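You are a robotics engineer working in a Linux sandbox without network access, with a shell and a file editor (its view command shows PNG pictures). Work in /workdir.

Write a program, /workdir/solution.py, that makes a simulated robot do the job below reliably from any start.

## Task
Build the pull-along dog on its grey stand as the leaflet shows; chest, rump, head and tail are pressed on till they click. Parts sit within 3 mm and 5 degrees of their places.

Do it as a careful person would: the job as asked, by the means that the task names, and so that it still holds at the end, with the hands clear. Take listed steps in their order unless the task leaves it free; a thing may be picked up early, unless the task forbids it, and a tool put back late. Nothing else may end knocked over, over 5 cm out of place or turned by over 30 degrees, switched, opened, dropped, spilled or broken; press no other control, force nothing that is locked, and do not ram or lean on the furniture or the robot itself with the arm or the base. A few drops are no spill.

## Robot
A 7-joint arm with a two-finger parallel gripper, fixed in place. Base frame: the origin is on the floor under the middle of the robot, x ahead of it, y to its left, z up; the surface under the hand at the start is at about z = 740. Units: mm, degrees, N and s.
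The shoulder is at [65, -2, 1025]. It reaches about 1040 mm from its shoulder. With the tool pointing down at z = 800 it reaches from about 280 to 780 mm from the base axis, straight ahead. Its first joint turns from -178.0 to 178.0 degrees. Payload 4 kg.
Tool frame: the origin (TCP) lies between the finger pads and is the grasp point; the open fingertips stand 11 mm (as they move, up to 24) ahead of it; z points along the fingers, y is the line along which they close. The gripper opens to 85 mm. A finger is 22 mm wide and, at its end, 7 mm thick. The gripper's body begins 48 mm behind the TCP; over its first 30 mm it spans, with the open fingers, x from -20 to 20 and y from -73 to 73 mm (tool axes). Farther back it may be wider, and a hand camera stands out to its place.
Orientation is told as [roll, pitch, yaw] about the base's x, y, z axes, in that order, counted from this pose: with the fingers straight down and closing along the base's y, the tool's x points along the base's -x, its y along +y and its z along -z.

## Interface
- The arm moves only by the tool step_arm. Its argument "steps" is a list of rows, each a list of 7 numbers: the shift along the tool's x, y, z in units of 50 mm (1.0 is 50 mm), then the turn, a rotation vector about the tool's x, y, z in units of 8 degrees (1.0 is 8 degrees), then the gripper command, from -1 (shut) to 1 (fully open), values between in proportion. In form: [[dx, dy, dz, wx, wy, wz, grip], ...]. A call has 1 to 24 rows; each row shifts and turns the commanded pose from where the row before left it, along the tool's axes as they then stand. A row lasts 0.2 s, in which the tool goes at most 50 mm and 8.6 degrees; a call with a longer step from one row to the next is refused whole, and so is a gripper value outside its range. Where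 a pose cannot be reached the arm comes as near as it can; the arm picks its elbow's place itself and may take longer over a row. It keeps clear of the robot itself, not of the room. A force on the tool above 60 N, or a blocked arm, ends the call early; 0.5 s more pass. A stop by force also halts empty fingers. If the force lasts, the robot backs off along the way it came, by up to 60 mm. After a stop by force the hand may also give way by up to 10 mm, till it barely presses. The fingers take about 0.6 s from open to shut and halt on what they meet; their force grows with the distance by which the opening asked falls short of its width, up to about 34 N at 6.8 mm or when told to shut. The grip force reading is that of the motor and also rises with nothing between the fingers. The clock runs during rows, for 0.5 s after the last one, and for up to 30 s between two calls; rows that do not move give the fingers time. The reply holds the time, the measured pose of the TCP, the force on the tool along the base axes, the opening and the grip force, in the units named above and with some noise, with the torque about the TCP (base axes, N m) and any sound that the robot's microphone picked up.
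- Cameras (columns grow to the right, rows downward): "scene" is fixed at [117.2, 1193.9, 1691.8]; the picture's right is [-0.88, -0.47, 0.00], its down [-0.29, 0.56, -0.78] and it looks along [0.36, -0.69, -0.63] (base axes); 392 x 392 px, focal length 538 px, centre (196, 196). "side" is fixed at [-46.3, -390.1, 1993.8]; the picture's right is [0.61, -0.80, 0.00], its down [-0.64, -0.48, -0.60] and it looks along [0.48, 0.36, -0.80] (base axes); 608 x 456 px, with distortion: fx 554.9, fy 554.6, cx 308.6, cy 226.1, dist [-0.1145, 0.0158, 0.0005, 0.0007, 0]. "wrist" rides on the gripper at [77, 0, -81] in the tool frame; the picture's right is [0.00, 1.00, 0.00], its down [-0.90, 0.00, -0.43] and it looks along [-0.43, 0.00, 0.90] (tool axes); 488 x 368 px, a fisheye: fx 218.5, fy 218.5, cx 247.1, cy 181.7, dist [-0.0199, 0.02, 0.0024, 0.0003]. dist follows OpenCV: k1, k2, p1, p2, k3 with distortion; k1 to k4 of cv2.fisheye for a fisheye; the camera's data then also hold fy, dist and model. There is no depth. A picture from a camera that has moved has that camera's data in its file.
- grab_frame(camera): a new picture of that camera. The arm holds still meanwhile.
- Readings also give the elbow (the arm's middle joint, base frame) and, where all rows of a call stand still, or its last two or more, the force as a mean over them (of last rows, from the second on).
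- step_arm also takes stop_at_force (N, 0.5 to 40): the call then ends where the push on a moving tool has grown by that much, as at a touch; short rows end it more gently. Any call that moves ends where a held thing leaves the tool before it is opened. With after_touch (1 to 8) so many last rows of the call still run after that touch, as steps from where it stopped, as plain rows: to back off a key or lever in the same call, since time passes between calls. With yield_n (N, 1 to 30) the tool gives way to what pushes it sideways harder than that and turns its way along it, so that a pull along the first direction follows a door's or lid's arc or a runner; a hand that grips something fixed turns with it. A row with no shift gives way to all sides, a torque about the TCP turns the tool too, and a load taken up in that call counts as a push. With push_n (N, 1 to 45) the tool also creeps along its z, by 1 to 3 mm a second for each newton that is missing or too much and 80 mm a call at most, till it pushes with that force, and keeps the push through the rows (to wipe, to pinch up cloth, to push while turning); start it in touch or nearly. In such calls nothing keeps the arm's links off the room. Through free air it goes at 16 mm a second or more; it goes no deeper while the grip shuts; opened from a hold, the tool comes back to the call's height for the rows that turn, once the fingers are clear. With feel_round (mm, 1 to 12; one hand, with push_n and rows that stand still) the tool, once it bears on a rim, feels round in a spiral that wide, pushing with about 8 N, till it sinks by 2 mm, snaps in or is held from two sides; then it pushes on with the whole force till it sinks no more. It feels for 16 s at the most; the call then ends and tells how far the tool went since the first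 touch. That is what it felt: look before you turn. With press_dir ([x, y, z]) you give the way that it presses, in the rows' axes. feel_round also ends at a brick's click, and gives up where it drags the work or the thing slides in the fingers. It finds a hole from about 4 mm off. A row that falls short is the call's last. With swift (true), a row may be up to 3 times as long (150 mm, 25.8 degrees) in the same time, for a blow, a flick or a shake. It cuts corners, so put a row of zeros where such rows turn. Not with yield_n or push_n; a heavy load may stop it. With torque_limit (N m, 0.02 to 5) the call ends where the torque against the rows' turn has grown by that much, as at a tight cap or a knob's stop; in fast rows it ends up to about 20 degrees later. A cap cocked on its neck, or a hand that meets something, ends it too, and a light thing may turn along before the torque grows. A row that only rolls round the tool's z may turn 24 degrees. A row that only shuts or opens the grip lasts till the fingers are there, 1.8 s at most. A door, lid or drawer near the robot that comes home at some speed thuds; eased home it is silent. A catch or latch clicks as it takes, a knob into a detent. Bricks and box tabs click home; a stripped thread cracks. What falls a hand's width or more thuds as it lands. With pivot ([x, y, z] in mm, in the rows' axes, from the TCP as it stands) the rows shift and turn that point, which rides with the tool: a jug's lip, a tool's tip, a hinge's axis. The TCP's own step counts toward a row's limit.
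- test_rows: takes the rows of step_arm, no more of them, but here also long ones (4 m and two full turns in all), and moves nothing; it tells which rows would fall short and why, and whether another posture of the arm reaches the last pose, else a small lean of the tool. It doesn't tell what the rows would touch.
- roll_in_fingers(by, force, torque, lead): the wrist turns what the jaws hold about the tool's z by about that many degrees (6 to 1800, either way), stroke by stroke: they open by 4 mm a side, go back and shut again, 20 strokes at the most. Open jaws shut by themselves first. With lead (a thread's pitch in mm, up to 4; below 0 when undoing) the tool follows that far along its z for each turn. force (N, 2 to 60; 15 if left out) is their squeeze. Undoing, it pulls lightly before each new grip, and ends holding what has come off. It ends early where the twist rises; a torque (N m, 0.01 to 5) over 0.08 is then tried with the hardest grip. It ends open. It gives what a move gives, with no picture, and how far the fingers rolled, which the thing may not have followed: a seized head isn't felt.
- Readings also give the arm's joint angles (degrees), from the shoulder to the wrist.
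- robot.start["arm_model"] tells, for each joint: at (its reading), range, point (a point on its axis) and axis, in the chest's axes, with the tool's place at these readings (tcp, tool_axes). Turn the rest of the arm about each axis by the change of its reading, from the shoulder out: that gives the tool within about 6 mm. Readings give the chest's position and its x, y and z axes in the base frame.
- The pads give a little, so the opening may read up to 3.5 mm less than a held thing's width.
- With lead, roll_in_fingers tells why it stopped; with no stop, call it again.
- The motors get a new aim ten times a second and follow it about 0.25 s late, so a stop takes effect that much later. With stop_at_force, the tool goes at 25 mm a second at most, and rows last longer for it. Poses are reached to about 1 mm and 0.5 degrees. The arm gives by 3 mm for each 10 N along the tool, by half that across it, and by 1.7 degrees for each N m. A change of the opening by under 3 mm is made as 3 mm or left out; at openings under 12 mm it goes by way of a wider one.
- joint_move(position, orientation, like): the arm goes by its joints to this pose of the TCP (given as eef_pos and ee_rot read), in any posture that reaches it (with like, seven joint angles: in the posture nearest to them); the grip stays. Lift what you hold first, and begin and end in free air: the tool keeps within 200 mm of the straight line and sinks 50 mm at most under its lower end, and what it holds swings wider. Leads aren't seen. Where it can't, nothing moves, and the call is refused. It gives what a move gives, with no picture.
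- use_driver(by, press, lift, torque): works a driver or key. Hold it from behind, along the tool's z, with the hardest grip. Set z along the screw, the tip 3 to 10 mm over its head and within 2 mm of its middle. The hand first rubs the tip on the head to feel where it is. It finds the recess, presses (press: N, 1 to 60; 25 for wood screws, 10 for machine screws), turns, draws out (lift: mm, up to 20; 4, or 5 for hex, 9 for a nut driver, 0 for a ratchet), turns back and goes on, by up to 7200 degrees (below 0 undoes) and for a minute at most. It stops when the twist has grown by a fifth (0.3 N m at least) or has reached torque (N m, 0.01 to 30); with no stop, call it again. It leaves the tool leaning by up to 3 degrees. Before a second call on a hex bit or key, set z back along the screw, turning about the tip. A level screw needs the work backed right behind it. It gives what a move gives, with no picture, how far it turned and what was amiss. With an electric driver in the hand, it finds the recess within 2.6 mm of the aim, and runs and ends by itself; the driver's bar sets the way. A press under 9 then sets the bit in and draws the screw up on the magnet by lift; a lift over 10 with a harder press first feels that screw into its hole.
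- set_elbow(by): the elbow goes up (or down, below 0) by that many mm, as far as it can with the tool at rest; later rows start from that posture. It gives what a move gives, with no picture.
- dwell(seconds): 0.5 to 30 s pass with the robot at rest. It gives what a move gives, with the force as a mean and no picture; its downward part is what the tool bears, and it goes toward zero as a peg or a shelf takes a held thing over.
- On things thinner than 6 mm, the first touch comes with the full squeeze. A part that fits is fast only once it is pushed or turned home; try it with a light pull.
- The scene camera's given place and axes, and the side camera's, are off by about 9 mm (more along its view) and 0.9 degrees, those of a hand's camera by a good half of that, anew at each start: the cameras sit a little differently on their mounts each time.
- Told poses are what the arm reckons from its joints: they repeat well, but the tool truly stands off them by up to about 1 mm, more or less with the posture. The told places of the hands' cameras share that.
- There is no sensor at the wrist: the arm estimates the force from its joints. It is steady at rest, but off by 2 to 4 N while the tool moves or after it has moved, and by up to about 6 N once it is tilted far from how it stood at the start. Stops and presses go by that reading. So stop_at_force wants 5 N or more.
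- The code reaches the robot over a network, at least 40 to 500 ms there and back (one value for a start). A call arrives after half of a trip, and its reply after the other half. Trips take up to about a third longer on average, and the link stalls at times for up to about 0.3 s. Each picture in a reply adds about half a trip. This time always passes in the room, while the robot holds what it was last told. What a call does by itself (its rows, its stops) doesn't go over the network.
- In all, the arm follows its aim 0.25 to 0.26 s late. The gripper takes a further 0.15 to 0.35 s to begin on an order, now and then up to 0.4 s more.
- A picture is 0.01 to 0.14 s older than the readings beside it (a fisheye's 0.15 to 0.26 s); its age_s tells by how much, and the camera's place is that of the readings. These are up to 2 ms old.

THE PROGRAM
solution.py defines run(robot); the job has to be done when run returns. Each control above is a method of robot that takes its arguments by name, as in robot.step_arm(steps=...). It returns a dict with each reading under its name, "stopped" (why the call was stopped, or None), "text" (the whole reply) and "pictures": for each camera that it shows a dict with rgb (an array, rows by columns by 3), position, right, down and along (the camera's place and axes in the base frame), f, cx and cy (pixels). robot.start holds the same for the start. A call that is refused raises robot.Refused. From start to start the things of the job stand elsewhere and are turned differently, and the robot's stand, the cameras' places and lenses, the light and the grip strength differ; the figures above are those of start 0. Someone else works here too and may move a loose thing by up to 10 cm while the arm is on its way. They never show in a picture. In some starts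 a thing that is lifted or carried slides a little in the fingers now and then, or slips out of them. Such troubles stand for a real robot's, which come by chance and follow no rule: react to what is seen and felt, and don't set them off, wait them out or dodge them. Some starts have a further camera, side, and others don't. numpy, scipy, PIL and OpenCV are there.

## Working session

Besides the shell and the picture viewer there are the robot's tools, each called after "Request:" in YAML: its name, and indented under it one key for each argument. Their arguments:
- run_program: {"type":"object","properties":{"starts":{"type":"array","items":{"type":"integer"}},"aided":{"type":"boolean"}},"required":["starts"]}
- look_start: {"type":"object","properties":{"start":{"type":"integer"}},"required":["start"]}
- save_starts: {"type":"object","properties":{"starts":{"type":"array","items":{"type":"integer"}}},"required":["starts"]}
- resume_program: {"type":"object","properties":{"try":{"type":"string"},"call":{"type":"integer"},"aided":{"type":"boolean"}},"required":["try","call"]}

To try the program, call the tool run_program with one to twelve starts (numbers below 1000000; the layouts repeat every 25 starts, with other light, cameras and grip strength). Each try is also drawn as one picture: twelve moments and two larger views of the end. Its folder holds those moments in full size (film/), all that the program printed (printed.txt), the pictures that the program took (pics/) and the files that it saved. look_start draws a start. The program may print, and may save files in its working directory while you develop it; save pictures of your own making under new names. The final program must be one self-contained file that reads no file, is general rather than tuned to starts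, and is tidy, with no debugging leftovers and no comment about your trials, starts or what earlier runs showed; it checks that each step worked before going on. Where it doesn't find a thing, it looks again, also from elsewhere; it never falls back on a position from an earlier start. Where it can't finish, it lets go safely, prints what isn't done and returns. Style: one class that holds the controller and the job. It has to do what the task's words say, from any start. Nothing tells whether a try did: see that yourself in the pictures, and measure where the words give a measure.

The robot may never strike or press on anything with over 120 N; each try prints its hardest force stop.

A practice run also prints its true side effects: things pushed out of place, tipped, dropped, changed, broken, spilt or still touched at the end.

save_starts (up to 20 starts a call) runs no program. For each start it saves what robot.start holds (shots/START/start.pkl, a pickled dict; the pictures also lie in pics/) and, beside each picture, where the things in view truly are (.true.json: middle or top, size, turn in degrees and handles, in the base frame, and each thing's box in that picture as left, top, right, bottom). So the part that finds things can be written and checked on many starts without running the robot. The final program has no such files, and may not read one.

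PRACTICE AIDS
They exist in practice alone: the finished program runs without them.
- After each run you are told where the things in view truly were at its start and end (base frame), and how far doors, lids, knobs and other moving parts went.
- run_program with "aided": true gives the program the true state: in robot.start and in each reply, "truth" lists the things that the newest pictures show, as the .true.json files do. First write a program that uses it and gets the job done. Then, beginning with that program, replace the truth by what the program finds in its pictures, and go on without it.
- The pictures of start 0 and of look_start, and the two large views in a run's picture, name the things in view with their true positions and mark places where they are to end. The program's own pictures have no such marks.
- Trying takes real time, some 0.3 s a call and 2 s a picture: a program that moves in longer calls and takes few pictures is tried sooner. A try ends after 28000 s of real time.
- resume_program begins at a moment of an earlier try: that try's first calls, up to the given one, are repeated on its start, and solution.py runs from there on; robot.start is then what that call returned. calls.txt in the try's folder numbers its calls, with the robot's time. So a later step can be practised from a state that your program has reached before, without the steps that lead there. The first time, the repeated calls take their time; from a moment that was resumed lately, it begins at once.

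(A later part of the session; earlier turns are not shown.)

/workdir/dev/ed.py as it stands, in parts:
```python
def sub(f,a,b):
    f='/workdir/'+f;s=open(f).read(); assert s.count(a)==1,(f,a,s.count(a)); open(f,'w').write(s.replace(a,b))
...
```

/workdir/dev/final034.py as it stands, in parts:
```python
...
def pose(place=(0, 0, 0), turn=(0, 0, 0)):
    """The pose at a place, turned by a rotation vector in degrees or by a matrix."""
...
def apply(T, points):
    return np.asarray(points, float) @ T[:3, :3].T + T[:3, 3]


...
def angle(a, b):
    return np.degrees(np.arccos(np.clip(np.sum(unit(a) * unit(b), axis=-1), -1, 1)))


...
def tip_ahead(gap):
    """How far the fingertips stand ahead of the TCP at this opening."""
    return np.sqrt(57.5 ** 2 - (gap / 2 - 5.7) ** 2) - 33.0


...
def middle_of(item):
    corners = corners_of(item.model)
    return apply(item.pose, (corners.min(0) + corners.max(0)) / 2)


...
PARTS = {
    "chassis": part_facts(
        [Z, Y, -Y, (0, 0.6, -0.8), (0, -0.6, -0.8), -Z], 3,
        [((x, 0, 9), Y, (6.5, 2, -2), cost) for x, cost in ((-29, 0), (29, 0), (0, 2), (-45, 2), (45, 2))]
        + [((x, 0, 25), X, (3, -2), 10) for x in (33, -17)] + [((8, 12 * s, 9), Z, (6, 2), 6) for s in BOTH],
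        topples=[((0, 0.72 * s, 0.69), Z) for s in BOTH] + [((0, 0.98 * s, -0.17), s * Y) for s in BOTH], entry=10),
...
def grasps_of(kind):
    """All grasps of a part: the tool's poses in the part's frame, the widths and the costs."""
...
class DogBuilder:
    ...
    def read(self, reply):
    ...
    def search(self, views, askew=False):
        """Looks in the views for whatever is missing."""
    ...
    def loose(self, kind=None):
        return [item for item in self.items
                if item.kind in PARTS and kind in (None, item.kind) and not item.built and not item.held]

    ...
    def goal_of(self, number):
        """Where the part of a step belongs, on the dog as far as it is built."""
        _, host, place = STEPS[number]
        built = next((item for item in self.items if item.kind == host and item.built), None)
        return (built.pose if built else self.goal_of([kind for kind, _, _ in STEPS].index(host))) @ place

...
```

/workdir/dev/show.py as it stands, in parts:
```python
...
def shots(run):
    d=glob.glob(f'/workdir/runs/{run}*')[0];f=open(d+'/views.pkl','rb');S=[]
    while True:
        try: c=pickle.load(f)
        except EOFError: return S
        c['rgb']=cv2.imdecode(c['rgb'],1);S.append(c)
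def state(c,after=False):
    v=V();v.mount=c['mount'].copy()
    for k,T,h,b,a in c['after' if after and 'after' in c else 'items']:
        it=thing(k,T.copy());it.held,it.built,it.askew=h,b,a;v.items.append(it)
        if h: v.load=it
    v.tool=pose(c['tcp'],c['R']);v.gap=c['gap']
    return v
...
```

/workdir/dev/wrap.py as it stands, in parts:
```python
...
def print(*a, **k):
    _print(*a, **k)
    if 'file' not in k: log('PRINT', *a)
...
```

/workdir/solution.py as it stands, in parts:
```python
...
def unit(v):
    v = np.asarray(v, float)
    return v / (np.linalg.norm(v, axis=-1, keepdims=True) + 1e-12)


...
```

```bash
cd /workdir && python -c "
import cv2,numpy as np
a=cv2.resize(cv2.imread('runs/036_start231/pics/400_wrist.png'),None,fx=1.6,fy=1.6,interpolation=cv2.INTER_CUBIC)
b=cv2.imread('runs/036_start231/pics/402_side.png');h=a.shape[0]
b=cv2.resize(b,None,fx=h/b.shape[0],fy=h/b.shape[0],interpolation=cv2.INTER_CUBIC)
cv2.imwrite('dev/m.png',np.hstack([a,b[:h]]))"; sed -n 432,460p runs/035_start231/log.txt | cut -c1-220; cat src/b_parts.py
```

```text
[325 552s]   plan ear@[ 765.  -353.8  745.8] e=0.90 w48 tip[  0   4 -15] tilt 15>3 final=False 
[326 557s]     step_arm3 {} p=[604.3, 99.9, 918.7] F=[-1.2, 0.8, -0.3] gap=85.2 gf=0.1 
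[327 562s]     step_arm22 {} p=[718.8, -133.3, 917.8] F=[0.5, 2.0, 0.3] gap=85.2 gf=0.0 
[328 565s]     step_arm13 {} p=[745.5, -343.5, 919.1] F=[1.2, 0.2, 0.3] gap=85.2 gf=0.1 
[329 566s]     step_arm3 {} p=[747.2, -344.5, 818.7] F=[1.5, 0.7, -0.4] gap=85.2 gf=0.0 
[330 568s]     dwell0 {} p=[747.5, -344.4, 819.2] F=[1.8, 1.2, 0.4] gap=85.2 gf=0.1 
[331 568s]    shot 58 q [-29  66 -10  39  10  60 -12]
[331 568s]   reidentify [v] ear@[ 764.4 -354.3  745.7] e=0.87 -> ear@[ 764.4 -354.3  745.7] e=0.87 0.3s
[331 568s] take ear@[ 764.4 -354.3  745.7] e=0.87 T[ 5 23 -6] 48.48
[332 570s]     step_arm3 {} p=[747.5, -344.4, 819.1] F=[1.8, 1.2, 0.3] gap=72.4 gf=0.0 
[333 571s]     step_arm1 {} p=[751.1, -347.8, 803.0] F=[1.3, 0.8, -0.2] gap=72.4 gf=0.1 
[334 573s]     step_arm4 {'stop_at_force': 10} p=[758.9, -351.9, 765.3] F=[1.2, 1.5, 0.7] gap=72.4 gf=0.1 
[335 575s]     step_arm3 {} p=[758.8, -351.8, 765.4] F=[1.2, 1.7, 0.7] gap=48.8 gf=42.0 
[336 576s]     step_arm3 {} p=[759.2, -351.6, 804.4] F=[1.7, 0.1, -0.5] gap=48.8 gf=42.1 
[337 578s]     dwell0 {} p=[759.2, -351.8, 804.6] F=[1.7, 0.2, -0.3] gap=48.8 gf=41.5 
[338 578s]    shot 59 q [-29  70 -10  32  10  62 -10]
[338 578s]    held [-0.4  0.6  0.2] [-0.4 -0.1 -0.9] 0.77
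[338 578s] put_down T[ 458 -180  748] T[ 458 -180  748]
[339 583s]     step_arm22 {} p=[460.0, -197.4, 822.6] F=[-0.3, 0.6, 1.6] gap=48.8 gf=41.5 
[340 584s]     step_arm1 {} p=[460.9, -195.4, 806.6] F=[0.5, 1.8, 0.9] gap=48.8 gf=41.5 
[341 585s]     dwell0 {} p=[460.5, -195.1, 806.6] F=[-0.2, 2.0, 0.3] gap=48.8 gf=41.5 
[342 585s]    shot 60 q [-39  40 -20 101  18  45  18]
[342 585s]    held [-0.2  0.4  0.3] [-0.6  0.3 -0.3] 0.81
[343 588s]     step_arm11 {'stop_at_force': 6} p=[461.1, -195.1, 766.5] F=[0.6, 1.2, 0.6] gap=48.8 gf=41.8 
[344 589s]     step_arm3 {} p=[461.1, -195.1, 766.5] F=[0.7, 1.2, 0.7] gap=58.4 gf=0.0 
[345 590s]     step_arm3 {} p=[463.5, -196.6, 821.4] F=[0.2, 1.3, 0.1] gap=58.4 gf=0.0 
[346 592s]     step_arm3 {} p=[463.4, -196.6, 821.2] F=[0.4, 1.3, 0.1] gap=85.2 gf=0.1 
[346 592s]   plan ear@[ 460.3 -195.4  746. ] e=0.81 w20 tip[0 7 0] tilt 43>23 final=True 
[347 595s]     step_arm3 {} p=[463.4, -196.6, 821.3] F=[0.4, 1.4, 0.0] gap=85.2 gf=0.0 
# ---------------------------------------------------------------- parts and steps

def part_facts(rests, steady, grips, topples=(), spins=None, corner=None, slender=False, play=(0.4, 0.5),
               pitch=15.0, lean=65.0, entry=12.0, swerve=(0, 0, 0), creeps=False, press_at=None):
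    """What is known of a kind of part.

    rests: the axes that can point up when it lies about; it may be put down with the first `steady` of them.
    grips: (centre, closing direction, depths of the fingertips beyond the centre, cost).
    topples: (axis that points up when it is let go, axis that points up once it has tipped over).
    spins: the axis that it is round about, and its middle if the two ends are alike.
    corner: for a part that lies so low that a tilted hand takes it with a corner of the pads, what that costs.
    slender: it cannot be measured in the fingers where the camera sees it end on.
    play: how far it may sit off the middle between the pads, and how far turned against them.
    pitch: the step between the hand's tilts that are tried for each grip; lean: the greatest tilt on the dog.
    entry: how far it sinks after it first meets its host; swerve: where it is lined up, from just over its place.
    creeps: it gives in the fingers under a lasting push, so its hole is sought by short dabs.
    press_at: for a part that clicks, where a fingertip can press it home.
    """
    alike, axis = [np.eye(4)], np.zeros(3)
    if spins is not None:
        axis, middle = spins
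        alike = [pose(turn=a * axis) for a in range(0, 360, 30)]
        if middle is not None:
            alike += [S @ pose(2 * np.asarray(middle, float), 180 * X) for S in alike]
    return SimpleNamespace(rests=unit(rests), placings=unit([(up, up) for up in rests[:steady]] + list(topples)),
                           grips=grips, alike=np.array(alike), axis=axis, corner=corner or 0,
                           asides=(0, -6.5, 6.5) if corner else (0,), creeps=creeps,
                           slender=slender, play=np.array([2.5, play[0], 1, play[1], 3, play[1]]),
                           pitch=pitch, lean=lean, entry=entry, swerve=np.array(swerve), press_at=press_at)


def askance(centres, across, up, depth):
    """Grips that are turned against a part's faces, for where the arm cannot reach it squarely."""
    return [(centre, apply(pose(turn=a * up), across), (depth,), ASKANCE) for centre in centres for a in (-30, 30)]


ASKANCE = 14  # the cost of such a grip
ROUND_Z = [heading(a) for a in range(0, 180, 30)]
PARTS = {
    "chassis": part_facts(
        [Z, Y, -Y, (0, 0.6, -0.8), (0, -0.6, -0.8), -Z], 3,
        [((x, 0, 9), Y, (6.5, 2, -2), cost) for x, cost in ((-29, 0), (29, 0), (0, 2), (-45, 2), (45, 2))]
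        + [((x, 0, 25), X, (3, -2), 10) for x in (33, -17)] + [((8, 12 * s, 9), Z, (6, 2), 6) for s in BOTH],
        topples=[((0, 0.72 * s, 0.69), Z) for s in BOTH] + [((0, 0.98 * s, -0.17), s * Y) for s in BOTH], entry=10),
    "wheels": part_facts(
        [Z, Y], 2,
        [((0, 0, 0), Y, (12,), 0)]
        + [((0, y, 0), d[[0, 2, 1]], (8,), 8 + abs(y) / 5) for y in (0, -29, 29) for d in ROUND_Z],
        spins=(Y, (0, 0, 0)), entry=9),
    "chest": part_facts(
        [Z, Y, -Y, X, -X, (0.4, 0, -0.92), (-0.86, 0, -0.51)], 5,
        [((x, 0, 28), Y, (8, 2), abs(x - 8) / 8) for x in (8, -20)]
        + [((x, 0, 22), Z, (10, 2), 3) for x in (-10, -28)]
        + [((20, 0, z), d, (7, 2), 2) for z in (59, 62) for d in (X, Y)]
        + askance([(-30, 10 * s, 22) for s in BOTH], Z, Y, 6) + askance([(-15, 0, 30)], Y, Z, 6),
        press_at=(-10, 0, 44)),
    "rump": part_facts(
        [Z, Y, -Y, -X, -Z, X], 5,
        [((x, 0, z), d, (8, 2), abs(x) / 8 + 3 * d[2]) for x in (0, -22, 22) for z, d in ((28, Y), (22, Z))]
        + askance([(10, 8 * s, 22) for s in BOTH], Z, Y, 6) + askance([(4, 0, 30)], Y, Z, 6),
        swerve=(-7, 0, 0), press_at=(2, 0, 44)),
    "collar": part_facts(
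        [Z, X], 1, [((0, 0, 5), d, (3.5, 1), 0) for d in ROUND_Z], spins=(Z, (0, 0, 5)), corner=3.25, entry=26),
    "head": part_facts(
        [Z, Y, -Y, X, -Z], 5,
        [((0, 0, z), d, (10, 3), 3 * d[2]) for z, d in ((21, Y), (28, Y), (21, Z))]
        + [((0, 0, 34), heading(40 * s), (5, 2), 12) for s in BOTH], entry=16, press_at=(3, 0, 42)),
    "ear": part_facts(
        [(0.3 * s, 0.847, 0.438) for s in BOTH] + [-Y, -Z] + [(0.99 * s, 0, -0.13) for s in BOTH]
        + [(0, 0.883, 0.469)], 6,
        [((0, 2, 4), X, (3, 1.5), 0), ((0, 8, 3), X, (5, 1.5), 4), ((0, 13, -8), X, (5,), 5),
         ((0, 13, -25), X, (4, 1), 3), ((0, 5, 3), Y, (2.5,), 7),
         ((0, 5.2, -14.2), unit((0, -0.44, 0.9)), (3.5, 1), 7), ((0, 12, -14.2), Z, (2, 0), 9)],
        topples=[(up, (0.3, 0.847, 0.438)) for up in ((0, 0.26, 0.97), (0, 0.883, 0.469), (0, 0.97, 0.26))],
        corner=3.25, slender=True, play=(1, 5), pitch=7.5, swerve=(0, 5, 0)),
    "tail": part_facts(
        [(1, 0, 0.045)], 1, [((0, 0, 46.5), d, (8, 5.5), 0) for d in ROUND_Z],
        topples=[((0.7, 0, 0.7), (1, 0, 0.045))], spins=(Z, None), corner=20, slender=True, play=(0.4, 1.5),
        lean=92, swerve=(0, 0, 14), creeps=True, press_at=(0, 0, 54)),
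}

# The leaflet's steps: the part, what it goes on, and where.
STEPS = [
    ("chassis", "stand", pose((0, 0, 30))),
    ("wheels", "chassis", pose((60, 0, 12))),
    ("wheels", "chassis", pose((-60, 0, 12))),
    ("chest", "chassis", pose((48, 0, 18))),
    ("rump", "chassis", pose((-48, 0, 18))),
    ("collar", "chest", pose((20, 0, 44))),
    ("head", "chest", pose((20, 0, 54))),
    ("ear", "head", pose((-4, 10.5, 42))),
    ("ear", "head", pose((-4, -10.5, 42), 180 * Z)),
    ("tail", "rump", pose((-18, 0, 44))),
]
COUNTS = Counter(["stand", "leaflet", "block"] + [kind for kind, _, _ in STEPS])
MAIN_COLOUR = {kind: max(model, key=lambda s: ConvexHull(s.corners).volume).colour for kind, model in MODELS.items()}
LEAST_PATCH = {GREY: 3000, PAPER: 8000, ORANGE: 500, RED: 120, BLUE: 120, WOOD: 1200, BROWN: 100}  # in square mm
LEAST_AGREED = {kind: 0.35 if colour in (BROWN, RED, BLUE) else 0.6 for kind, colour in MAIN_COLOUR.items()}
ALL_WAYS = [np.sqrt(1 - z * z) * heading(137.5 * i) + z * Z for i, z in enumerate(np.linspace(-0.99, 0.99, 70))]


def same_pose(a, b, shift, turn):
    """Whether two things are of a kind and lie alike, within a shift and a turn."""
    if a.kind != b.kind or np.linalg.norm(middle_of(a) - middle_of(b)) > shift:
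        return False
    facts = PARTS.get(a.kind, SimpleNamespace(alike=[np.eye(4), pose(turn=180 * Z)], axis=0))
    return min(np.linalg.norm(turn_of(inverse(a.pose) @ b.pose @ S) * (1 - facts.axis)) for S in facts.alike) < turn


@lru_cache(maxsize=None)
def grasps_of(kind):
    """All grasps of a part: the tool's poses in the part's frame, the widths and the costs."""
    model, facts = MODELS[kind], PARTS[kind]
    points = np.vstack([np.r_[s.corners, s.edges[:, 0]] for s in model])
    tools, widths, costs = [], [], []
    for centre, across, depths, cost in facts.grips:
        first = unit(np.cross(across, np.cross(Z, across))) if abs(across[2]) < 0.99 else X
        for a, depth, aside in itertools.product(np.arange(0, 360, facts.pitch), depths, facts.asides):
            along = apply(pose(turn=a * across), first)
            axes = np.c_[np.cross(across, along), across, along]
            x, y, z = ((points - centre) @ axes - (aside, 0, depth)).T
            pinched = y[(np.abs(x) < 11) & (z < 0) & (z > -37)]
            surely = y[(np.abs(x) < 9) & (z < -0.5) & (z > -35)]
            if len(surely) < 4 or np.ptp(pinched) - np.ptp(surely) > 4:
                continue
            width, off = np.ptp(pinched), (pinched.max() + pinched.min()) / 2
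            if width > 75 or abs(off) > (8 if cost == ASKANCE else 1):
                continue
            tool = pose(centre, axes) @ pose((aside, off, depth - tip_ahead(width)))
            hand = hand_model(round(width) + (10 if cost == ASKANCE else 6)) + WRIST
            if space_between(hand, tool, model, np.eye(4)) > 1.5:
                for T in (tool, tool @ pose(turn=180 * Z)):
                    end_on = max(34 - angle(apply(T, CAMERA_PLACE) - centre, Z), 0) * facts.slender
                    tools.append(T)
                    widths.append(width)
                    costs.append(cost + end_on + (depths[0] - depth) / 2 + (facts.corner if aside else 0))
    return np.array(tools), np.array(widths), np.array(costs)


# ---------------------------------------------------------------- the arm

SHOULDER = np.array([60.0, 0.0, 1024.8])
UPPER_ARM, FOREARM, HAND = 420.8, 314.3, 309.5
CAMERA_PLACE, CAMERA_AXIS = np.array([77.0, 0.0, -81.0]), np.array([-0.43, 0.0, 0.9])


def postures(tools):
    """For each tool pose the easiest joint angles, and the strain in them (inf if out of reach)."""
    def dot(a, b):
        return (a * b).sum(-1)

    tx, ty, tz, place = np.moveaxis(tools[:, :3], -1, 0)
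    wrist = place - HAND * tz - SHOULDER
    span, out = np.linalg.norm(wrist, axis=1), unit(wrist)
    lift = np.arccos(np.clip((UPPER_ARM ** 2 + span ** 2 - FOREARM ** 2) / (2 * UPPER_ARM * span), -1, 1))[:, None]
    side = unit(np.cross(Z, out))
    best, least = np.zeros((len(tools), 7)), np.full(len(tools), np.inf)
    for swivel in np.radians([0, 20, -20, 40, -40]):
        upper = np.cos(lift) * out + np.sin(lift) * (np.cos(swivel) * np.cross(out, side) + np.sin(swivel) * side)
        fore = unit(wrist - UPPER_ARM * upper)
        y2, y4 = unit(np.cross(Z, upper)), unit(np.cross(upper, fore))
        q = np.degrees([np.arctan2(upper[:, 1], upper[:, 0]), np.arccos(np.clip(upper[:, 2], -1, 1)),
                        -np.arctan2(dot(fore, y2), dot(fore, np.cross(y2, upper))), np.radians(angle(upper, fore)),
                        -np.arctan2(dot(tz, y4), dot(tz, np.cross(y4, fore))), np.radians(angle(fore, tz)),
                        np.arctan2(dot(fore, ty), dot(fore, tx))]).T
        over = np.abs(q[:, 4]) > 100
        q[over] = (q[over] * (1, 1, 1, 1, 1, -1, 1) + (0, 0, 0, 0, 180, 0, 180) + 180) % 360 - 180
        j4, j6, j7 = np.abs(q[:, [3, 5, 6]].T)
        strain = 6 * swivel ** 2 + (np.maximum(j7 - 130, 0) / 14) ** 2 + (np.maximum(j6 - 95, 0) / 8) ** 2
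        strain += (np.maximum(25 - j6, 0) / 9) ** 2 + 10 * over + (np.maximum(np.abs(j4 - 80) - 40, 0) / 9) ** 2
        strain[(j4 < 14) | (j4 > 138) | (j6 > 112) | (j7 > 166)] = np.inf
        best[strain < least] = q[strain < least]
        least = np.minimum(strain, least)
    return best, least


def within_reach(tool):
    """The pose, drawn in or out so that the elbow is neither stretched nor folded."""
    wrist = tool[:3, 3] - HAND * tool[:3, 2] - SHOULDER
    out = np.hypot(*wrist[:2])
    limits = np.sqrt(np.maximum(np.array([300.0, 712.0]) ** 2 - wrist[2] ** 2, 0))
    return shifted(tool, unit(wrist * (1, 1, 0)) * (np.clip(out, *limits) - out))


def tool_at(joints):
    """The tool's pose at these joint angles, to about a centimetre."""
    T = pose(SHOULDER)
    for q, axis, length in zip(joints, (Z, Y, -Z, Y, -Z, Y, -Z), (0, UPPER_ARM, 0, FOREARM, 0, HAND, 0)):
        T = T @ pose(turn=q * axis) @ pose(length * Z)
    return T @ pose(turn=180 * Z)
```

View /workdir/dev/m.png

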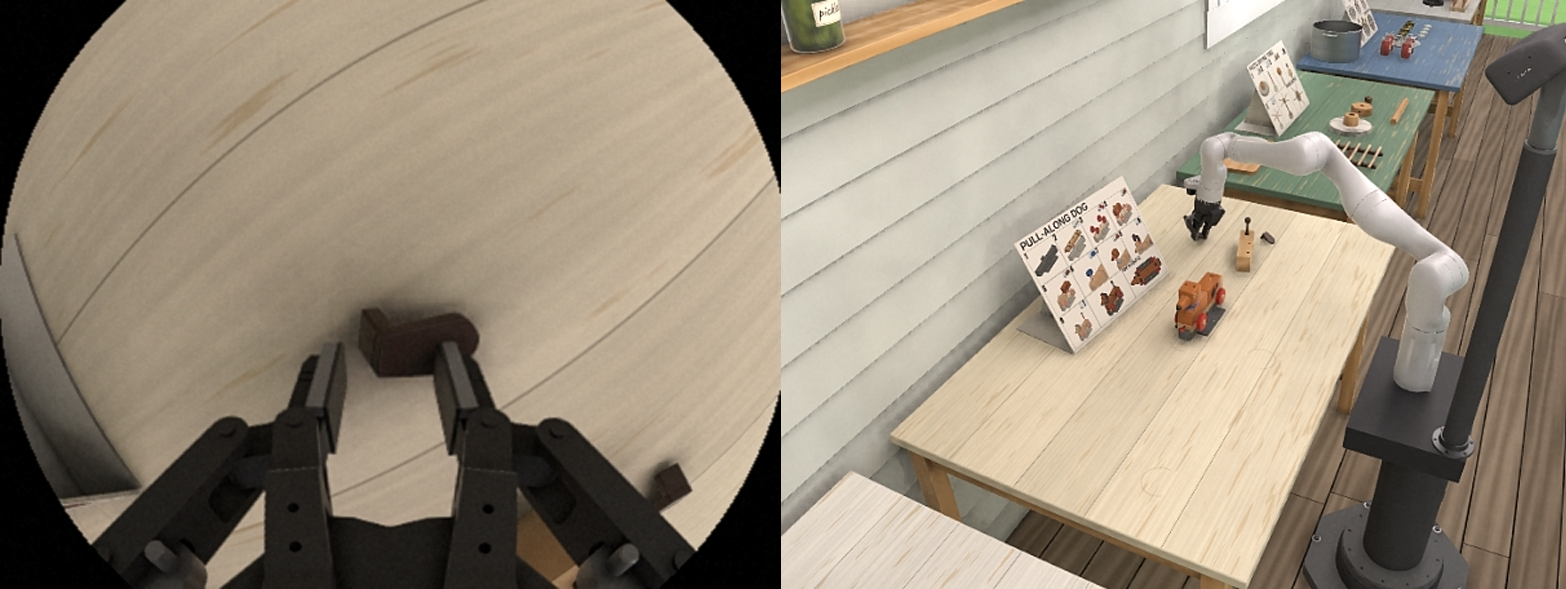

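```bash
cd /workdir && python - <<'E'
import glob,re,collections
C=collections.defaultdict(list)
for f in sorted(glob.glob('runs/0[23]*/log.txt')):
    L=open(f).read().split('\n')
    plan=''
    for i,l in enumerate(L):
        if '  plan ' in l: plan=l
        m=re.search(r'\] take ear.* ([\d.]+)$',l)
        if m:
            w=round(float(m[1])); out='ok'; gap=None;z=None
            for k in L[i+1:i+25]:
                g=re.search(r'p=\[.*?, .*?, (.*?)\].*gap=([\d.]+) gf=([\d.]+)',k)
                if g and gap is None and float(g[3])>15: gap=float(g[2]);z=float(g[1])
                if 'PRINT' in k: out=k.split('PRINT')[1][:60];break
                if re.search(r'\] (put_down|insert)',k): break
            t=re.search(r'tip(\[.*?\]) tilt (\d+)',plan)
            C[w].append((out,f[5:17],gap,z,t[1] if t else '',t[2] if t else ''))
for w in sorted(C):
    bad=[c for c in C[w] if c[0]!='ok']
    print(w,len(C[w]),'bad',len(bad))
    for b in bad[:8]: print('    ',b)
for w in C:
    if w>40: print(w,[c[2:] for c in C[w]][:40])
E
grep -n '"ear"' -B1 -A8 src/b_models.py | head -50; grep -n "def tip_ahead" -A22 src/b_models.py
```

```text
17 19 bad 0
18 11 bad 0
19 75 bad 0
20 131 bad 0
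21 9 bad 0
26 2 bad 2
     (' Setback: the fingers did not close rightly on the ear', '025_start133', 37.6, 810.9, '[  0   9 -24]', '12')
     (' Setback: the hand met something on its way to the ear', '026_start165', None, None, '[  0  12 -25]', '43')
48 9 bad 1
     (' Setback: the fingers did not close rightly on the ear', '028_start156', 0.0, 787.1, '[  0   4 -15]', '15')
48 [(49.1, 768.5, '[  3  11 -12]', '19'), (49.0, 768.6, '[ -3  11 -12]', '19'), (0.0, 787.1, '[  0   4 -15]', '15'), (49.1, 764.7, '[ -1   5 -15]', '20'), (48.8, 765.5, '[  0   4 -15]', '15'), (49.2, 769.3, '[ -3  11 -12]', '19'), (48.8, 769.9, '[ -3  11 -12]', '19'), (49.2, 768.6, '[ -3  11 -12]', '19'), (48.8, 765.4, '[  0   4 -15]', '15')]
88-        + [spot((13.5, 20 * s, 29.5), s * Y, 2.5) for s in BOTH],
89:        "ear": [solid(BROWN, box((-8.7, 8.7), (-5.5, 10.7), (0, 7.5))),
90-                solid(BROWN, np.array([(s * x, y, z) for x, z in flap for s in BOTH for y in (10.7, 15.9)])),
91-                solid(WOOD, lathe([(-12, 2.9), (0, 2.9)], sides=12))],
92-        "tail": [solid(WOOD, lathe([(-12, 4), (0, 4)], sides=12)),
93-                 solid(BROWN, lathe([(0, 7), (5.5, 7), (6.5, 4.5)], sides=16)),
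94-                 solid(BROWN, lathe([(5.5, 4.7), (39, 3.2)], sides=12)),
95-                 solid(BROWN, lathe([(39, 5.5), (42.4, 8.9), (50.6, 8.9), (54, 5.5)], sides=16))],
96-    }
97-
102:def tip_ahead(gap):
103-    """How far the fingertips stand ahead of the TCP at this opening."""
104-    return np.sqrt(57.5 ** 2 - (gap / 2 - 5.7) ** 2) - 33.0
105-
106-
107-@lru_cache(maxsize=None)
108-def hand_model(gap):
109-    """The fingers and the palm in the tool frame at this opening; the two pads come first."""
110-    y, z = gap / 2, tip_ahead(gap)
111-    pads = [solid(BLACK, np.r_[box((-8.6, 8.6), (s * (y + 0.4), s * (y + 6.9)), (z, z)),
112-                               box((-10.8, 10.8), (s * (y + 0.4), s * (y + 6.9)), (z - 7, z - 37.7))]) for s in BOTH]
113-    slabs = [(8, [(y + 7, z - 3), (y + 11, z - 7), (y + 15, z - 36), (y + 7, z - 38)]),
114-             (14, [(y + 2, z - 38), (y + 16, z - 35), (y + 31, z - 47), (y + 30, z - 57), (y + 2, z - 50)]),
115-             (19.5, [(y + 2, z - 41), (y + 12, z - 41), (y + 14, z - 50), (20, -80), (7, -76)]),
116-             (12, [(y + 19, z - 46), (y + 31, z - 46), (68, -75), (66, -92), (30, -90), (50, -68)])]
117-    fingers = [solid(BLACK, np.array([(x, s * a, b) for a, b in outline for x in (-half, half)]))
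118-               for half, outline in slabs for s in BOTH]
119-    palm = solid(BLACK, np.r_[box((-20, 20), (-30, 30), (-55, -55)), box((-37, 37), (-42, 42), (-78, -150))])
120-    return pads + fingers + [palm]
121-
122-
123-# What the hand carries behind its fingers: the camera, two housings and the wrist.
124-WRIST = [solid(BLACK, apply(pose((77, 0, -81), -25.4 * Y), box((-16, 16), (-18, 18), (-28, 3)))),
```

```bash
cd /workdir && cat dev/off.py | head -30; cat > dev/tear.py <<'E'
import sys,re,glob
sys.argv=sys.argv[:1]
__name__='x'
exec(open('/workdir/dev/show.py').read())
cases=[]
for f in sorted(glob.glob('/workdir/runs/0[23]*/log.txt')):
    L=open(f).read().split('\n');shot=None
    for l in L:
        m=re.search(r'shot (\d+)',l)
        if m: shot=int(m[1])
        m=re.search(r'\] take ear@\[(.*?)\].* (48[\d.]+)$',l)
        if m: cases.append((f.split('/')[3],shot,np.array(m[1].split(),float)))
G=list(PARTS['ear'].grips)
for run,shot,at in cases:
    try: c=shots(run)[shot]
    except Exception as e: print(run,'no shots');continue
    out=[]
    for cost in (7,14,25,None):
        PARTS['ear'].grips=[g for g in G if g is not G[5]]+([G[5][:3]+(cost,)] if cost else []);grasps_of.cache_clear()
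        v=state(c,True);v.setbacks=0;v.chance=np.random.default_rng(0)
        p=min(v.loose('ear'),key=lambda i:np.linalg.norm(middle_of(i)-at))
        n=7+sum(i.kind=='ear' and i.built for i in v.items)
        r=v.plan(p,list(v.goal_of(n)@PARTS['ear'].alike))
        out.append('NONE' if r is None else f"w{r.width:.0f} tip{apply(r.grasp,(0,0,tip_ahead(r.width))).round().astype(int)} t{angle((p.pose@r.grasp)[:3,2],-Z):.0f} z{apply(p.pose@r.grasp,(0,0,tip_ahead(r.width)))[2]:.1f} {'last' if r.last else ''}")
    print(run,at,'up',p.pose[2,:3].round(2),'\n     ',' | '.join(out))
E
python dev/tear.py
```

```text
import sys; sys.path.insert(0,'/workdir/dev')
import pickle, time
from cam import load, sheet, view as vview, cal9
import cam as CAM
exec(open('/workdir/src/a_head.py').read()+open('/workdir/src/b_models.py').read()+open('/workdir/src/b_parts.py').read()+open('/workdir/src/c_camera.py').read())
np.set_printoptions(precision=2,suppress=True,linewidth=160)
import os
exec(''.join(open('/workdir/src/'+f).read() for f in sorted(os.listdir('/workdir/src')) if f[0] in 'defgh'))
class V(DogBuilder):
    def __init__(s): s.items=[];s.mount=np.eye(4);s.load=None
    all=property(lambda s:s.items,lambda s,x:setattr(s,'items',x))
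    def things(s): return s.items
def mk(v,c): return v.make_view(c,pose(c['tcp'],c['R']),c['gap'])
def overlay(v,view,items,width=None,n=400,res=False):
    c=dict(view.lens);cam=v.camera(view);c['position']=cam[:3,3];c['right'],c['down'],c['along']=cam[:3,:3].T
    L=[v.outline(view,it,[o for o in v.things() if not any(o is i for i in items)]+list(items)+[view.hand]) for it in items]
    px=np.vstack([l.pixels for l in L])
    if not len(px): return np.zeros((n,n,3),np.uint8)
    m=(px.min(0)+px.max(0))/2;w=width or (px.max(0)-px.min(0)).max()+14;s=n/w
    M=np.array([[s,0,n/2-s*m[0]],[0,s,n/2-s*m[1]]])
    im=cv2.warpAffine((255*np.clip(view.image*0.8,0,1)**0.8).astype(np.uint8),M,(n,n),flags=cv2.INTER_CUBIC)
    for l in L:
        if not len(l.pixels): continue
        o,cl=v.find_edges(view,l,2.)
        for p,oo,k in zip(l.pixels,o,cl):
            q=M@np.r_[p,1];cv2.circle(im,(int(q[0]*16),int(q[1]*16)),18,(0,255,0) if abs(oo)<.5 and k>.3 else (255,0,255) if k<=.3 else (255,255,0) if oo>0 else (0,200,255),-1,cv2.LINE_AA,4)
    return im
def truth_pose(t):
    k={'toy chassis':'chassis','pair of toy wheels':'wheels','toy collar':'collar','toy ear':'ear','toy dog chest':'chest','spotted toy rump':'rump','toy dog head':'head','toy tail':'tail','peg block':'block'}.get(t['name'])
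    if k is None: return None
026_start164 [382.6 -41.5 751.1] up [-0.99 -0.   -0.13] 
      w48 tip[  3  11 -12] t20 z748.1  | w21 tip[-3  5 -3] t52 z752.5  | w21 tip[-3  5 -3] t52 z752.5  | w21 tip[-3  5 -3] t52 z752.5 
028_start155 [ 453.4 -141.6  751.4] up [ 0.99 -0.   -0.13] 
      w48 tip[ -3  11 -12] t19 z748.4  | w48 tip[ -3  11 -12] t19 z748.4  | w21 tip[-2  5  3] t0 z746.6  | w21 tip[-2  5  3] t0 z746.6 
028_start156 [ 763.6 -354.4  745.7] up [-0.    0.88  0.47] 
      w48 tip[  0   4 -15] t15 z744.7  | w48 tip[  0   4 -15] t15 z744.7  | w48 tip[  0   4 -15] t15 z744.7  | NONE
028_start156 [ 767.5 -371.8  746.1] up [0.3  0.85 0.44] 
      w48 tip[ -1   5 -15] t20 z745.2  | w48 tip[ -1   5 -15] t20 z745.2  | w48 tip[ -1   5 -15] t20 z745.2  | NONE
029_start181 [ 763.7 -354.8  745.5] up [-0.    0.88  0.47] 
      w48 tip[ -6   7 -14] t23 z747.1  | w48 tip[ -6   7 -14] t23 z747.1  | w48 tip[ -6   7 -14] t23 z747.1  | NONE
031_start194 [ 401.6 -366.4  751.4] up [ 0.99  0.   -0.13] 
      w48 tip[ -3  11 -12] t19 z748.4  | w21 tip[ 2  5 -4] t45 z751.9  | w21 tip[ 2  5 -4] t45 z751.9  | w21 tip[ 2  5 -4] t45 z751.9 
031_start200 [ 555.4 -115.7  751.7] up [ 0.99 -0.   -0.13] 
      w48 tip[ -3  11 -12] t19 z748.7  | w48 tip[ -3  11 -12] t19 z748.7  | w21 tip[-2  5  3] t0 z747.0  | w21 tip[-2  5  3] t0 z747.0 
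031_start200 [556.7 -48.  751.8] up [ 0.99  0.   -0.13] 
      w48 tip[ -3  11 -12] t19 z748.9  | w21 tip[-2  5  1] t45 z747.8  | w21 tip[-2  5  1] t45 z747.8  | w21 tip[-2  5  1] t45 z747.8 
035_start231 [ 764.4 -354.3  745.7] up [-0.    0.88  0.47] 
      w48 tip[  0   4 -15] t15 z744.7  | w48 tip[  0   4 -15] t15 z744.7  | w48 tip[  0   4 -15] t15 z744.7  | NONE
```

```bash
cd /workdir && sed -i 's/for cost in (7,14,25,None):/for cost in ((3.5,1),(3.5,2.5),(3.5,)):/; s/\[G\[5\]\[:3\]+(cost,)\]/[G[5][:2]+(cost,7)]/' dev/tear.py && sed -i "s/{'last' if r.last else ''}\")/{'last' if r.last else ''} low{apply(p.pose@r.grasp,corners_of(hand_model(round(r.width))[:2]))[:,2].min():.1f}\")/" dev/tear.py && python dev/tear.py; grep -A14 "take ear@\[ 763.7" runs/029_start181/log.txt | cut -c1-170
```

```text
026_start164 [382.6 -41.5 751.1] up [-0.99 -0.   -0.13] 
      w48 tip[  3  11 -12] t20 z748.1  low741.8 | w21 tip[-3  5 -3] t52 z752.5  low745.6 | w21 tip[-3  5 -3] t52 z752.5  low745.6
028_start155 [ 453.4 -141.6  751.4] up [ 0.99 -0.   -0.13] 
      w48 tip[ -3  11 -12] t19 z748.4  low742.1 | w21 tip[-2  5  3] t0 z746.6  low746.6 | w21 tip[-2  5  3] t0 z746.6  low746.6
028_start156 [ 763.6 -354.4  745.7] up [-0.    0.88  0.47] 
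      w48 tip[  0   4 -15] t15 z744.7  low741.4 | w48 tip[ -7   5 -14] t23 z745.9  low741.5 | NONE
028_start156 [ 767.5 -371.8  746.1] up [0.3  0.85 0.44] 
      w48 tip[ -1   5 -15] t20 z745.2  low741.5 | w48 tip[ -7   7 -13] t20 z746.0  low742.3 | NONE
029_start181 [ 763.7 -354.8  745.5] up [-0.    0.88  0.47] 
      w48 tip[ -6   7 -14] t23 z747.1  low742.7 | w48 tip[ -7   5 -15] t15 z744.8  low741.5 | NONE
031_start194 [ 401.6 -366.4  751.4] up [ 0.99  0.   -0.13] 
      w48 tip[ -3  11 -12] t19 z748.4  low742.0 | w21 tip[ 2  5 -4] t45 z751.9  low745.8 | w21 tip[ 2  5 -4] t45 z751.9  low745.8
031_start200 [ 555.4 -115.7  751.7] up [ 0.99 -0.   -0.13] 
      w48 tip[ -3  11 -12] t19 z748.7  low742.4 | w21 tip[-2  5  3] t0 z747.0  low746.9 | w21 tip[-2  5  3] t0 z747.0  low746.9
031_start200 [556.7 -48.  751.8] up [ 0.99  0.   -0.13] 
      w48 tip[ -3  11 -12] t19 z748.9  low742.4 | w21 tip[-2  5  1] t45 z747.8  low741.6 | w21 tip[-2  5  1] t45 z747.8  low741.6
035_start231 [ 764.4 -354.3  745.7] up [-0.    0.88  0.47] 
      w48 tip[  0   4 -15] t15 z744.7  low741.4 | w48 tip[ -7   5 -14] t23 z745.9  low741.5 | NONE
[330 702s] take ear@[ 763.7 -354.8  745.5] e=0.87 T[ 5 23 -6] 48.48
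[334 711s]     step_arm3 {} p=[758.1, -351.8, 765.5] F=[2.4, -0.9, -0.1] gap=48.8 gf=28.7 
[337 714s]    shot 58 q [-27  69  -2  33   2  62  -8]
[337 714s]    held [ 0.6  0.3 -1.1] [-4.7 31.5 -1.4] 0.8 SLIDE
[337 714s] put_down T[ 451 -339  748] T[ 451 -339  748]
[341 723s]    shot 59 q [-33  68  -2  45  18  97  36]
[341 723s]    held [-0.2  0.2 -0.3] [-0.2  0.2 -0.2] 0.78
[342 727s]     step_arm11 {'stop_at_force': 6} p=[461.6, -353.5, 765.9] F=[0.1, 0.5, -0.1] gap=48.8 gf=28.7 stopped in row 11: TOUCH
[345 732s]   plan ear@[ 453.1 -354.   746. ] e=0.78 w20 tip[0 8 1] tilt 50>15 final=True 
[352 751s]    shot 60 q [ 23  57  45 112  34  25 -99]
[352 751s]   reidentify [v] ear@[ 453.8 -354.7  745.9] e=0.87 -> ear@[ 453.8 -354.7  745.9] e=0.87 0.3s
[352 751s] take ear@[ 453.8 -354.7  745.9] e=0.87 T[ 0 14 24] 19.78
[356 760s]     step_arm3 {} p=[457.0, -323.7, 771.0] F=[1.8, 0.7, 2.3] gap=19.6 gf=29.1 
[359 763s]    shot 61 q [ 18  57  45 111  38  22 -99]
[359 763s]    held [ 0.2 -0.8 -0.3] [ 1.8 -0.3  2.8] 0.87
```

```bash
cd /workdir && python - <<'E'
exec(open('/workdir/dev/ed.py').read())
sub('src/b_parts.py',"unit((0, -0.44, 0.9)), (3.5, 1), 7)","unit((0, -0.44, 0.9)), (3.5, 2.5), 7)")
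E
./build.sh ""; grep -n "0.44, 0.9" solution.py
```

```text
359:         ((0, 5.2, -14.2), unit((0, -0.44, 0.9)), (3.5, 2.5), 7), ((0, 12, -14.2), Z, (2, 0), 9)],
```

Request:
run_program:
  starts: [256,281,306,331,356,381]

```text
start 256: the program ran to its end; ended at 1177 s after 642 calls; force stops 0; side effects: none; picture: runs/037_start256/film.png
truly, at the start (base frame, mm): toy chassis middle [438.0, 330.0, 755.0], turned -92.0 degrees; pair of toy wheels middle [603.0, 116.0, 762.0], turned -109.0 degrees; pair of toy wheels middle [682.0, 252.0, 762.0], turned -88.0 degrees; toy collar middle [834.0, 369.0, 745.0], turned -88.0 degrees; toy ear middle [764.0, -354.0, 746.0], turned -33.0 degrees; toy ear middle [575.0, -446.0, 746.0], turned -110.0 degrees; toy dog chest middle [483.0, 104.0, 760.0], turned -46.0 degrees; spotted toy rump middle [451.0, -358.0, 762.0], turned -94.0 degrees; toy dog head middle [626.0, -154.0, 761.0], turned 43.0 degrees; toy tail middle [618.0, -377.0, 811.0], turned -73.0 degrees
truly, at the end (base frame, mm): toy chassis middle [600.0, 4.0, 785.0], turned -90.0 degrees; pair of toy wheels middle [601.0, 55.0, 782.0], turned -90.0 degrees; pair of toy wheels middle [600.0, -64.0, 782.0], turned -90.0 degrees; toy collar middle [601.0, 63.0, 837.0], turned 166.0 degrees; toy ear middle [585.0, 60.0, 870.0], turned -91.0 degrees; toy ear middle [616.0, 59.0, 870.0], turned 90.0 degrees; toy dog chest middle [600.0, 43.0, 823.0], turned -90.0 degrees; spotted toy rump middle [600.0, -53.0, 810.0], turned -90.0 degrees; toy dog head middle [600.0, 84.0, 863.0], turned -90.0 degrees; toy tail middle [600.0, -71.0, 853.0], turned 116.0 degrees; peg block middle [604.0, -329.0, 765.0], turned -73.0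 degrees; pull-along dog leaflet middle [885.0, 35.0, 873.0], turned -97.0 degrees
Setback: the head slipped out of the fingers
Setback: the ear slipped out of the fingers
The dog is built.

start 281: the program ran to its end; ended at 1210 s after 596 calls; force stops 0; side effects: none; picture: runs/037_start281/film.png
truly, at the start (base frame, mm): toy chassis middle [438.0, 330.0, 755.0], turned -92.0 degrees; pair of toy wheels middle [603.0, 116.0, 762.0], turned -109.0 degrees; pair of toy wheels middle [682.0, 253.0, 762.0], turned -88.0 degrees; toy collar middle [834.0, 369.0, 745.0], turned -88.0 degrees; toy ear middle [764.0, -354.0, 746.0], turned -33.0 degrees; toy ear middle [575.0, -446.0, 746.0], turned -110.0 degrees; toy dog chest middle [483.0, 104.0, 760.0], turned -46.0 degrees; spotted toy rump middle [451.0, -358.0, 762.0], turned -94.0 degrees; toy dog head middle [626.0, -154.0, 761.0], turned 43.0 degrees; toy tail middle [618.0, -377.0, 811.0], turned -73.0 degrees
truly, at the end (base frame, mm): toy chassis middle [600.0, 4.0, 785.0], turned -90.0 degrees; pair of toy wheels middle [600.0, 55.0, 782.0], turned -90.0 degrees; pair of toy wheels middle [601.0, -64.0, 782.0], turned -90.0 degrees; toy collar middle [601.0, 63.0, 837.0], turned 166.0 degrees; toy ear middle [585.0, 60.0, 870.0], turned -90.0 degrees; toy ear middle [616.0, 59.0, 870.0], turned 90.0 degrees; toy dog chest middle [601.0, 43.0, 823.0], turned -90.0 degrees; spotted toy rump middle [600.0, -53.0, 810.0], turned -90.0 degrees; toy dog head middle [601.0, 84.0, 863.0], turned -89.0 degrees; toy tail middle [600.0, -71.0, 853.0], turned 119.0 degrees; peg block middle [604.0, -329.0, 765.0], turned -73.0 degrees; pull-along dog leaflet middle [885.0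, 35.0, 873.0], turned -97.0 degrees
Setback: the chassis slipped out of the fingers
Setback: the ear slipped out of the fingers
The dog is built.

start 306: the program ran to its end; ended at 865 s after 487 calls; force stops 0; side effects: none; picture: runs/037_start306/film.png
truly, at the start (base frame, mm): toy chassis middle [438.0, 330.0, 755.0], turned -92.0 degrees; pair of toy wheels middle [603.0, 116.0, 762.0], turned -109.0 degrees; pair of toy wheels middle [682.0, 252.0, 762.0], turned -88.0 degrees; toy collar middle [834.0, 369.0, 745.0], turned -88.0 degrees; toy ear middle [764.0, -354.0, 746.0], turned -33.0 degrees; toy ear middle [575.0, -446.0, 746.0], turned -110.0 degrees; toy dog chest middle [483.0, 104.0, 760.0], turned -46.0 degrees; spotted toy rump middle [451.0, -358.0, 762.0], turned -94.0 degrees; toy dog head middle [626.0, -154.0, 761.0], turned 43.0 degrees; toy tail middle [618.0, -377.0, 811.0], turned -73.0 degrees; pull-along dog leaflet middle [885.0, 35.0, 873.0], turned -97.0 degrees
truly, at the end (base frame, mm): toy chassis middle [600.0, 4.0, 785.0], turned -90.0 degrees; pair of toy wheels middle [601.0, 55.0, 782.0], turned -90.0 degrees; pair of toy wheels middle [602.0, -65.0, 782.0], turned -90.0 degrees; toy collar middle [601.0, 62.0, 837.0], turned 136.0 degrees; toy ear middle [585.0, 60.0, 870.0], turned -92.0 degrees; toy ear middle [616.0, 59.0, 870.0], turned 90.0 degrees; toy dog chest middle [601.0, 43.0, 823.0], turned -91.0 degrees; spotted toy rump middle [600.0, -53.0, 810.0], turned -91.0 degrees; toy dog head middle [601.0, 83.0, 863.0], turned -90.0 degrees; toy tail middle [600.0, -71.0, 853.0], turned 123.0 degrees; peg block middle [604.0, -329.0, 765.0], turned -73.0 degrees; pull-along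 dog leaflet middle [885.0, 35.0, 873.0], turned -97.0 degrees
The dog is built.

start 331: the program ran to its end; ended at 870 s after 487 calls; force stops 0; side effects: none; picture: runs/037_start331/film.png
truly, at the start (base frame, mm): toy chassis middle [438.0, 330.0, 755.0], turned -92.0 degrees; pair of toy wheels middle [603.0, 116.0, 762.0], turned -109.0 degrees; pair of toy wheels middle [682.0, 252.0, 762.0], turned -88.0 degrees; toy collar middle [834.0, 369.0, 745.0], turned -88.0 degrees; toy ear middle [764.0, -354.0, 746.0], turned -33.0 degrees; toy ear middle [575.0, -446.0, 746.0], turned -110.0 degrees; toy dog chest middle [483.0, 104.0, 760.0], turned -46.0 degrees; spotted toy rump middle [451.0, -358.0, 762.0], turned -94.0 degrees; toy dog head middle [626.0, -154.0, 761.0], turned 43.0 degrees; toy tail middle [618.0, -377.0, 811.0], turned -73.0 degrees
truly, at the end (base frame, mm): toy chassis middle [600.0, 4.0, 785.0], turned -91.0 degrees; pair of toy wheels middle [601.0, 54.0, 782.0], turned -91.0 degrees; pair of toy wheels middle [600.0, -65.0, 782.0], turned -91.0 degrees; toy collar middle [601.0, 62.0, 837.0], turned 165.0 degrees; toy ear middle [586.0, 59.0, 870.0], turned -90.0 degrees; toy ear middle [617.0, 59.0, 870.0], turned 89.0 degrees; toy dog chest middle [601.0, 43.0, 823.0], turned -91.0 degrees; spotted toy rump middle [600.0, -53.0, 810.0], turned -91.0 degrees; toy dog head middle [601.0, 83.0, 863.0], turned -91.0 degrees; toy tail middle [599.0, -71.0, 853.0], turned 120.0 degrees; peg block middle [604.0, -329.0, 765.0], turned -73.0 degrees; pull-along dog leaflet middle [885.0, 35.0, 873.0], turned -97.0 degrees
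The dog is built.

start 356: the program ran to its end; ended at 1192 s after 556 calls; force stops 0; side effects: none; picture: runs/037_start356/film.png
truly, at the start (base frame, mm): toy chassis middle [438.0, 330.0, 755.0], turned -92.0 degrees; pair of toy wheels middle [603.0, 116.0, 762.0], turned -109.0 degrees; pair of toy wheels middle [682.0, 252.0, 762.0], turned -88.0 degrees; toy collar middle [834.0, 369.0, 745.0], turned -88.0 degrees; toy ear middle [764.0, -354.0, 746.0], turned -33.0 degrees; toy ear middle [575.0, -446.0, 746.0], turned -110.0 degrees; toy dog chest middle [483.0, 104.0, 760.0], turned -46.0 degrees; spotted toy rump middle [451.0, -358.0, 762.0], turned -94.0 degrees; toy dog head middle [626.0, -154.0, 761.0], turned 43.0 degrees; toy tail middle [618.0, -377.0, 811.0], turned -73.0 degrees; peg block middle [604.0, -329.0, 765.0], turned -73.0 degrees
truly, at the end (base frame, mm): toy chassis middle [600.0, 4.0, 785.0], turned -90.0 degrees; pair of toy wheels middle [600.0, 55.0, 782.0], turned -91.0 degrees; pair of toy wheels middle [600.0, -64.0, 782.0], turned -90.0 degrees; toy collar middle [600.0, 63.0, 837.0], turned 165.0 degrees; toy ear middle [585.0, 60.0, 870.0], turned -93.0 degrees; toy ear middle [616.0, 59.0, 870.0], turned 88.0 degrees; toy dog chest middle [600.0, 43.0, 823.0], turned -90.0 degrees; spotted toy rump middle [600.0, -53.0, 810.0], turned -91.0 degrees; toy dog head middle [601.0, 84.0, 863.0], turned -91.0 degrees; toy tail middle [600.0, -71.0, 853.0], turned 123.0 degrees; peg block middle [604.0, -329.0, 765.0], turned -73.0 degrees; pull-along dog leaflet middle [885.0, 35.0, 873.0], turned -97.0 degrees
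Setback: the chest slipped out of the fingers
The dog is built.

start 381: the program ran to its end; ended at 1862 s after 1030 calls; force stops 0; side effects: none; picture: runs/037_start381/film.png
truly, at the start (base frame, mm): toy chassis middle [438.0, 330.0, 755.0], turned -92.0 degrees; pair of toy wheels middle [603.0, 116.0, 762.0], turned -109.0 degrees; pair of toy wheels middle [682.0, 252.0, 762.0], turned -88.0 degrees; toy collar middle [834.0, 369.0, 745.0], turned -88.0 degrees; toy ear middle [764.0, -354.0, 746.0], turned -33.0 degrees; toy ear middle [575.0, -446.0, 746.0], turned -110.0 degrees; toy dog chest middle [483.0, 104.0, 760.0], turned -46.0 degrees; spotted toy rump middle [451.0, -358.0, 762.0], turned -94.0 degrees; toy dog head middle [626.0, -154.0, 761.0], turned 43.0 degrees; toy tail middle [618.0, -377.0, 811.0], turned -73.0 degrees
truly, at the end (base frame, mm): toy chassis middle [600.0, 4.0, 785.0], turned -90.0 degrees; pair of toy wheels middle [600.0, 55.0, 782.0], turned -90.0 degrees; pair of toy wheels middle [600.0, -65.0, 782.0], turned -91.0 degrees; toy collar middle [600.0, 63.0, 837.0], turned 166.0 degrees; toy ear middle [585.0, 59.0, 870.0], turned -91.0 degrees; toy ear middle [616.0, 59.0, 870.0], turned 89.0 degrees; toy dog chest middle [600.0, 43.0, 823.0], turned -90.0 degrees; spotted toy rump middle [600.0, -53.0, 810.0], turned -90.0 degrees; toy dog head middle [600.0, 83.0, 863.0], turned -90.0 degrees; toy tail middle [600.0, -71.0, 853.0], turned -16.0 degrees; peg block middle [604.0, -329.0, 765.0], turned -73.0 degrees; pull-along dog leaflet middle [885.0, 35.0, 873.0], turned -97.0 degrees
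Setback: the chest slipped out of the fingers
Setback: the chest slipped out of the fingers
Setback: the ear slipped out of the fingers
Setback: the ear slipped out of the fingers
Setback: the ear slipped out of the fingers
Setback: the ear slipped out of the fingers
Setback: the tail slipped out of the fingers
The dog is built.
```

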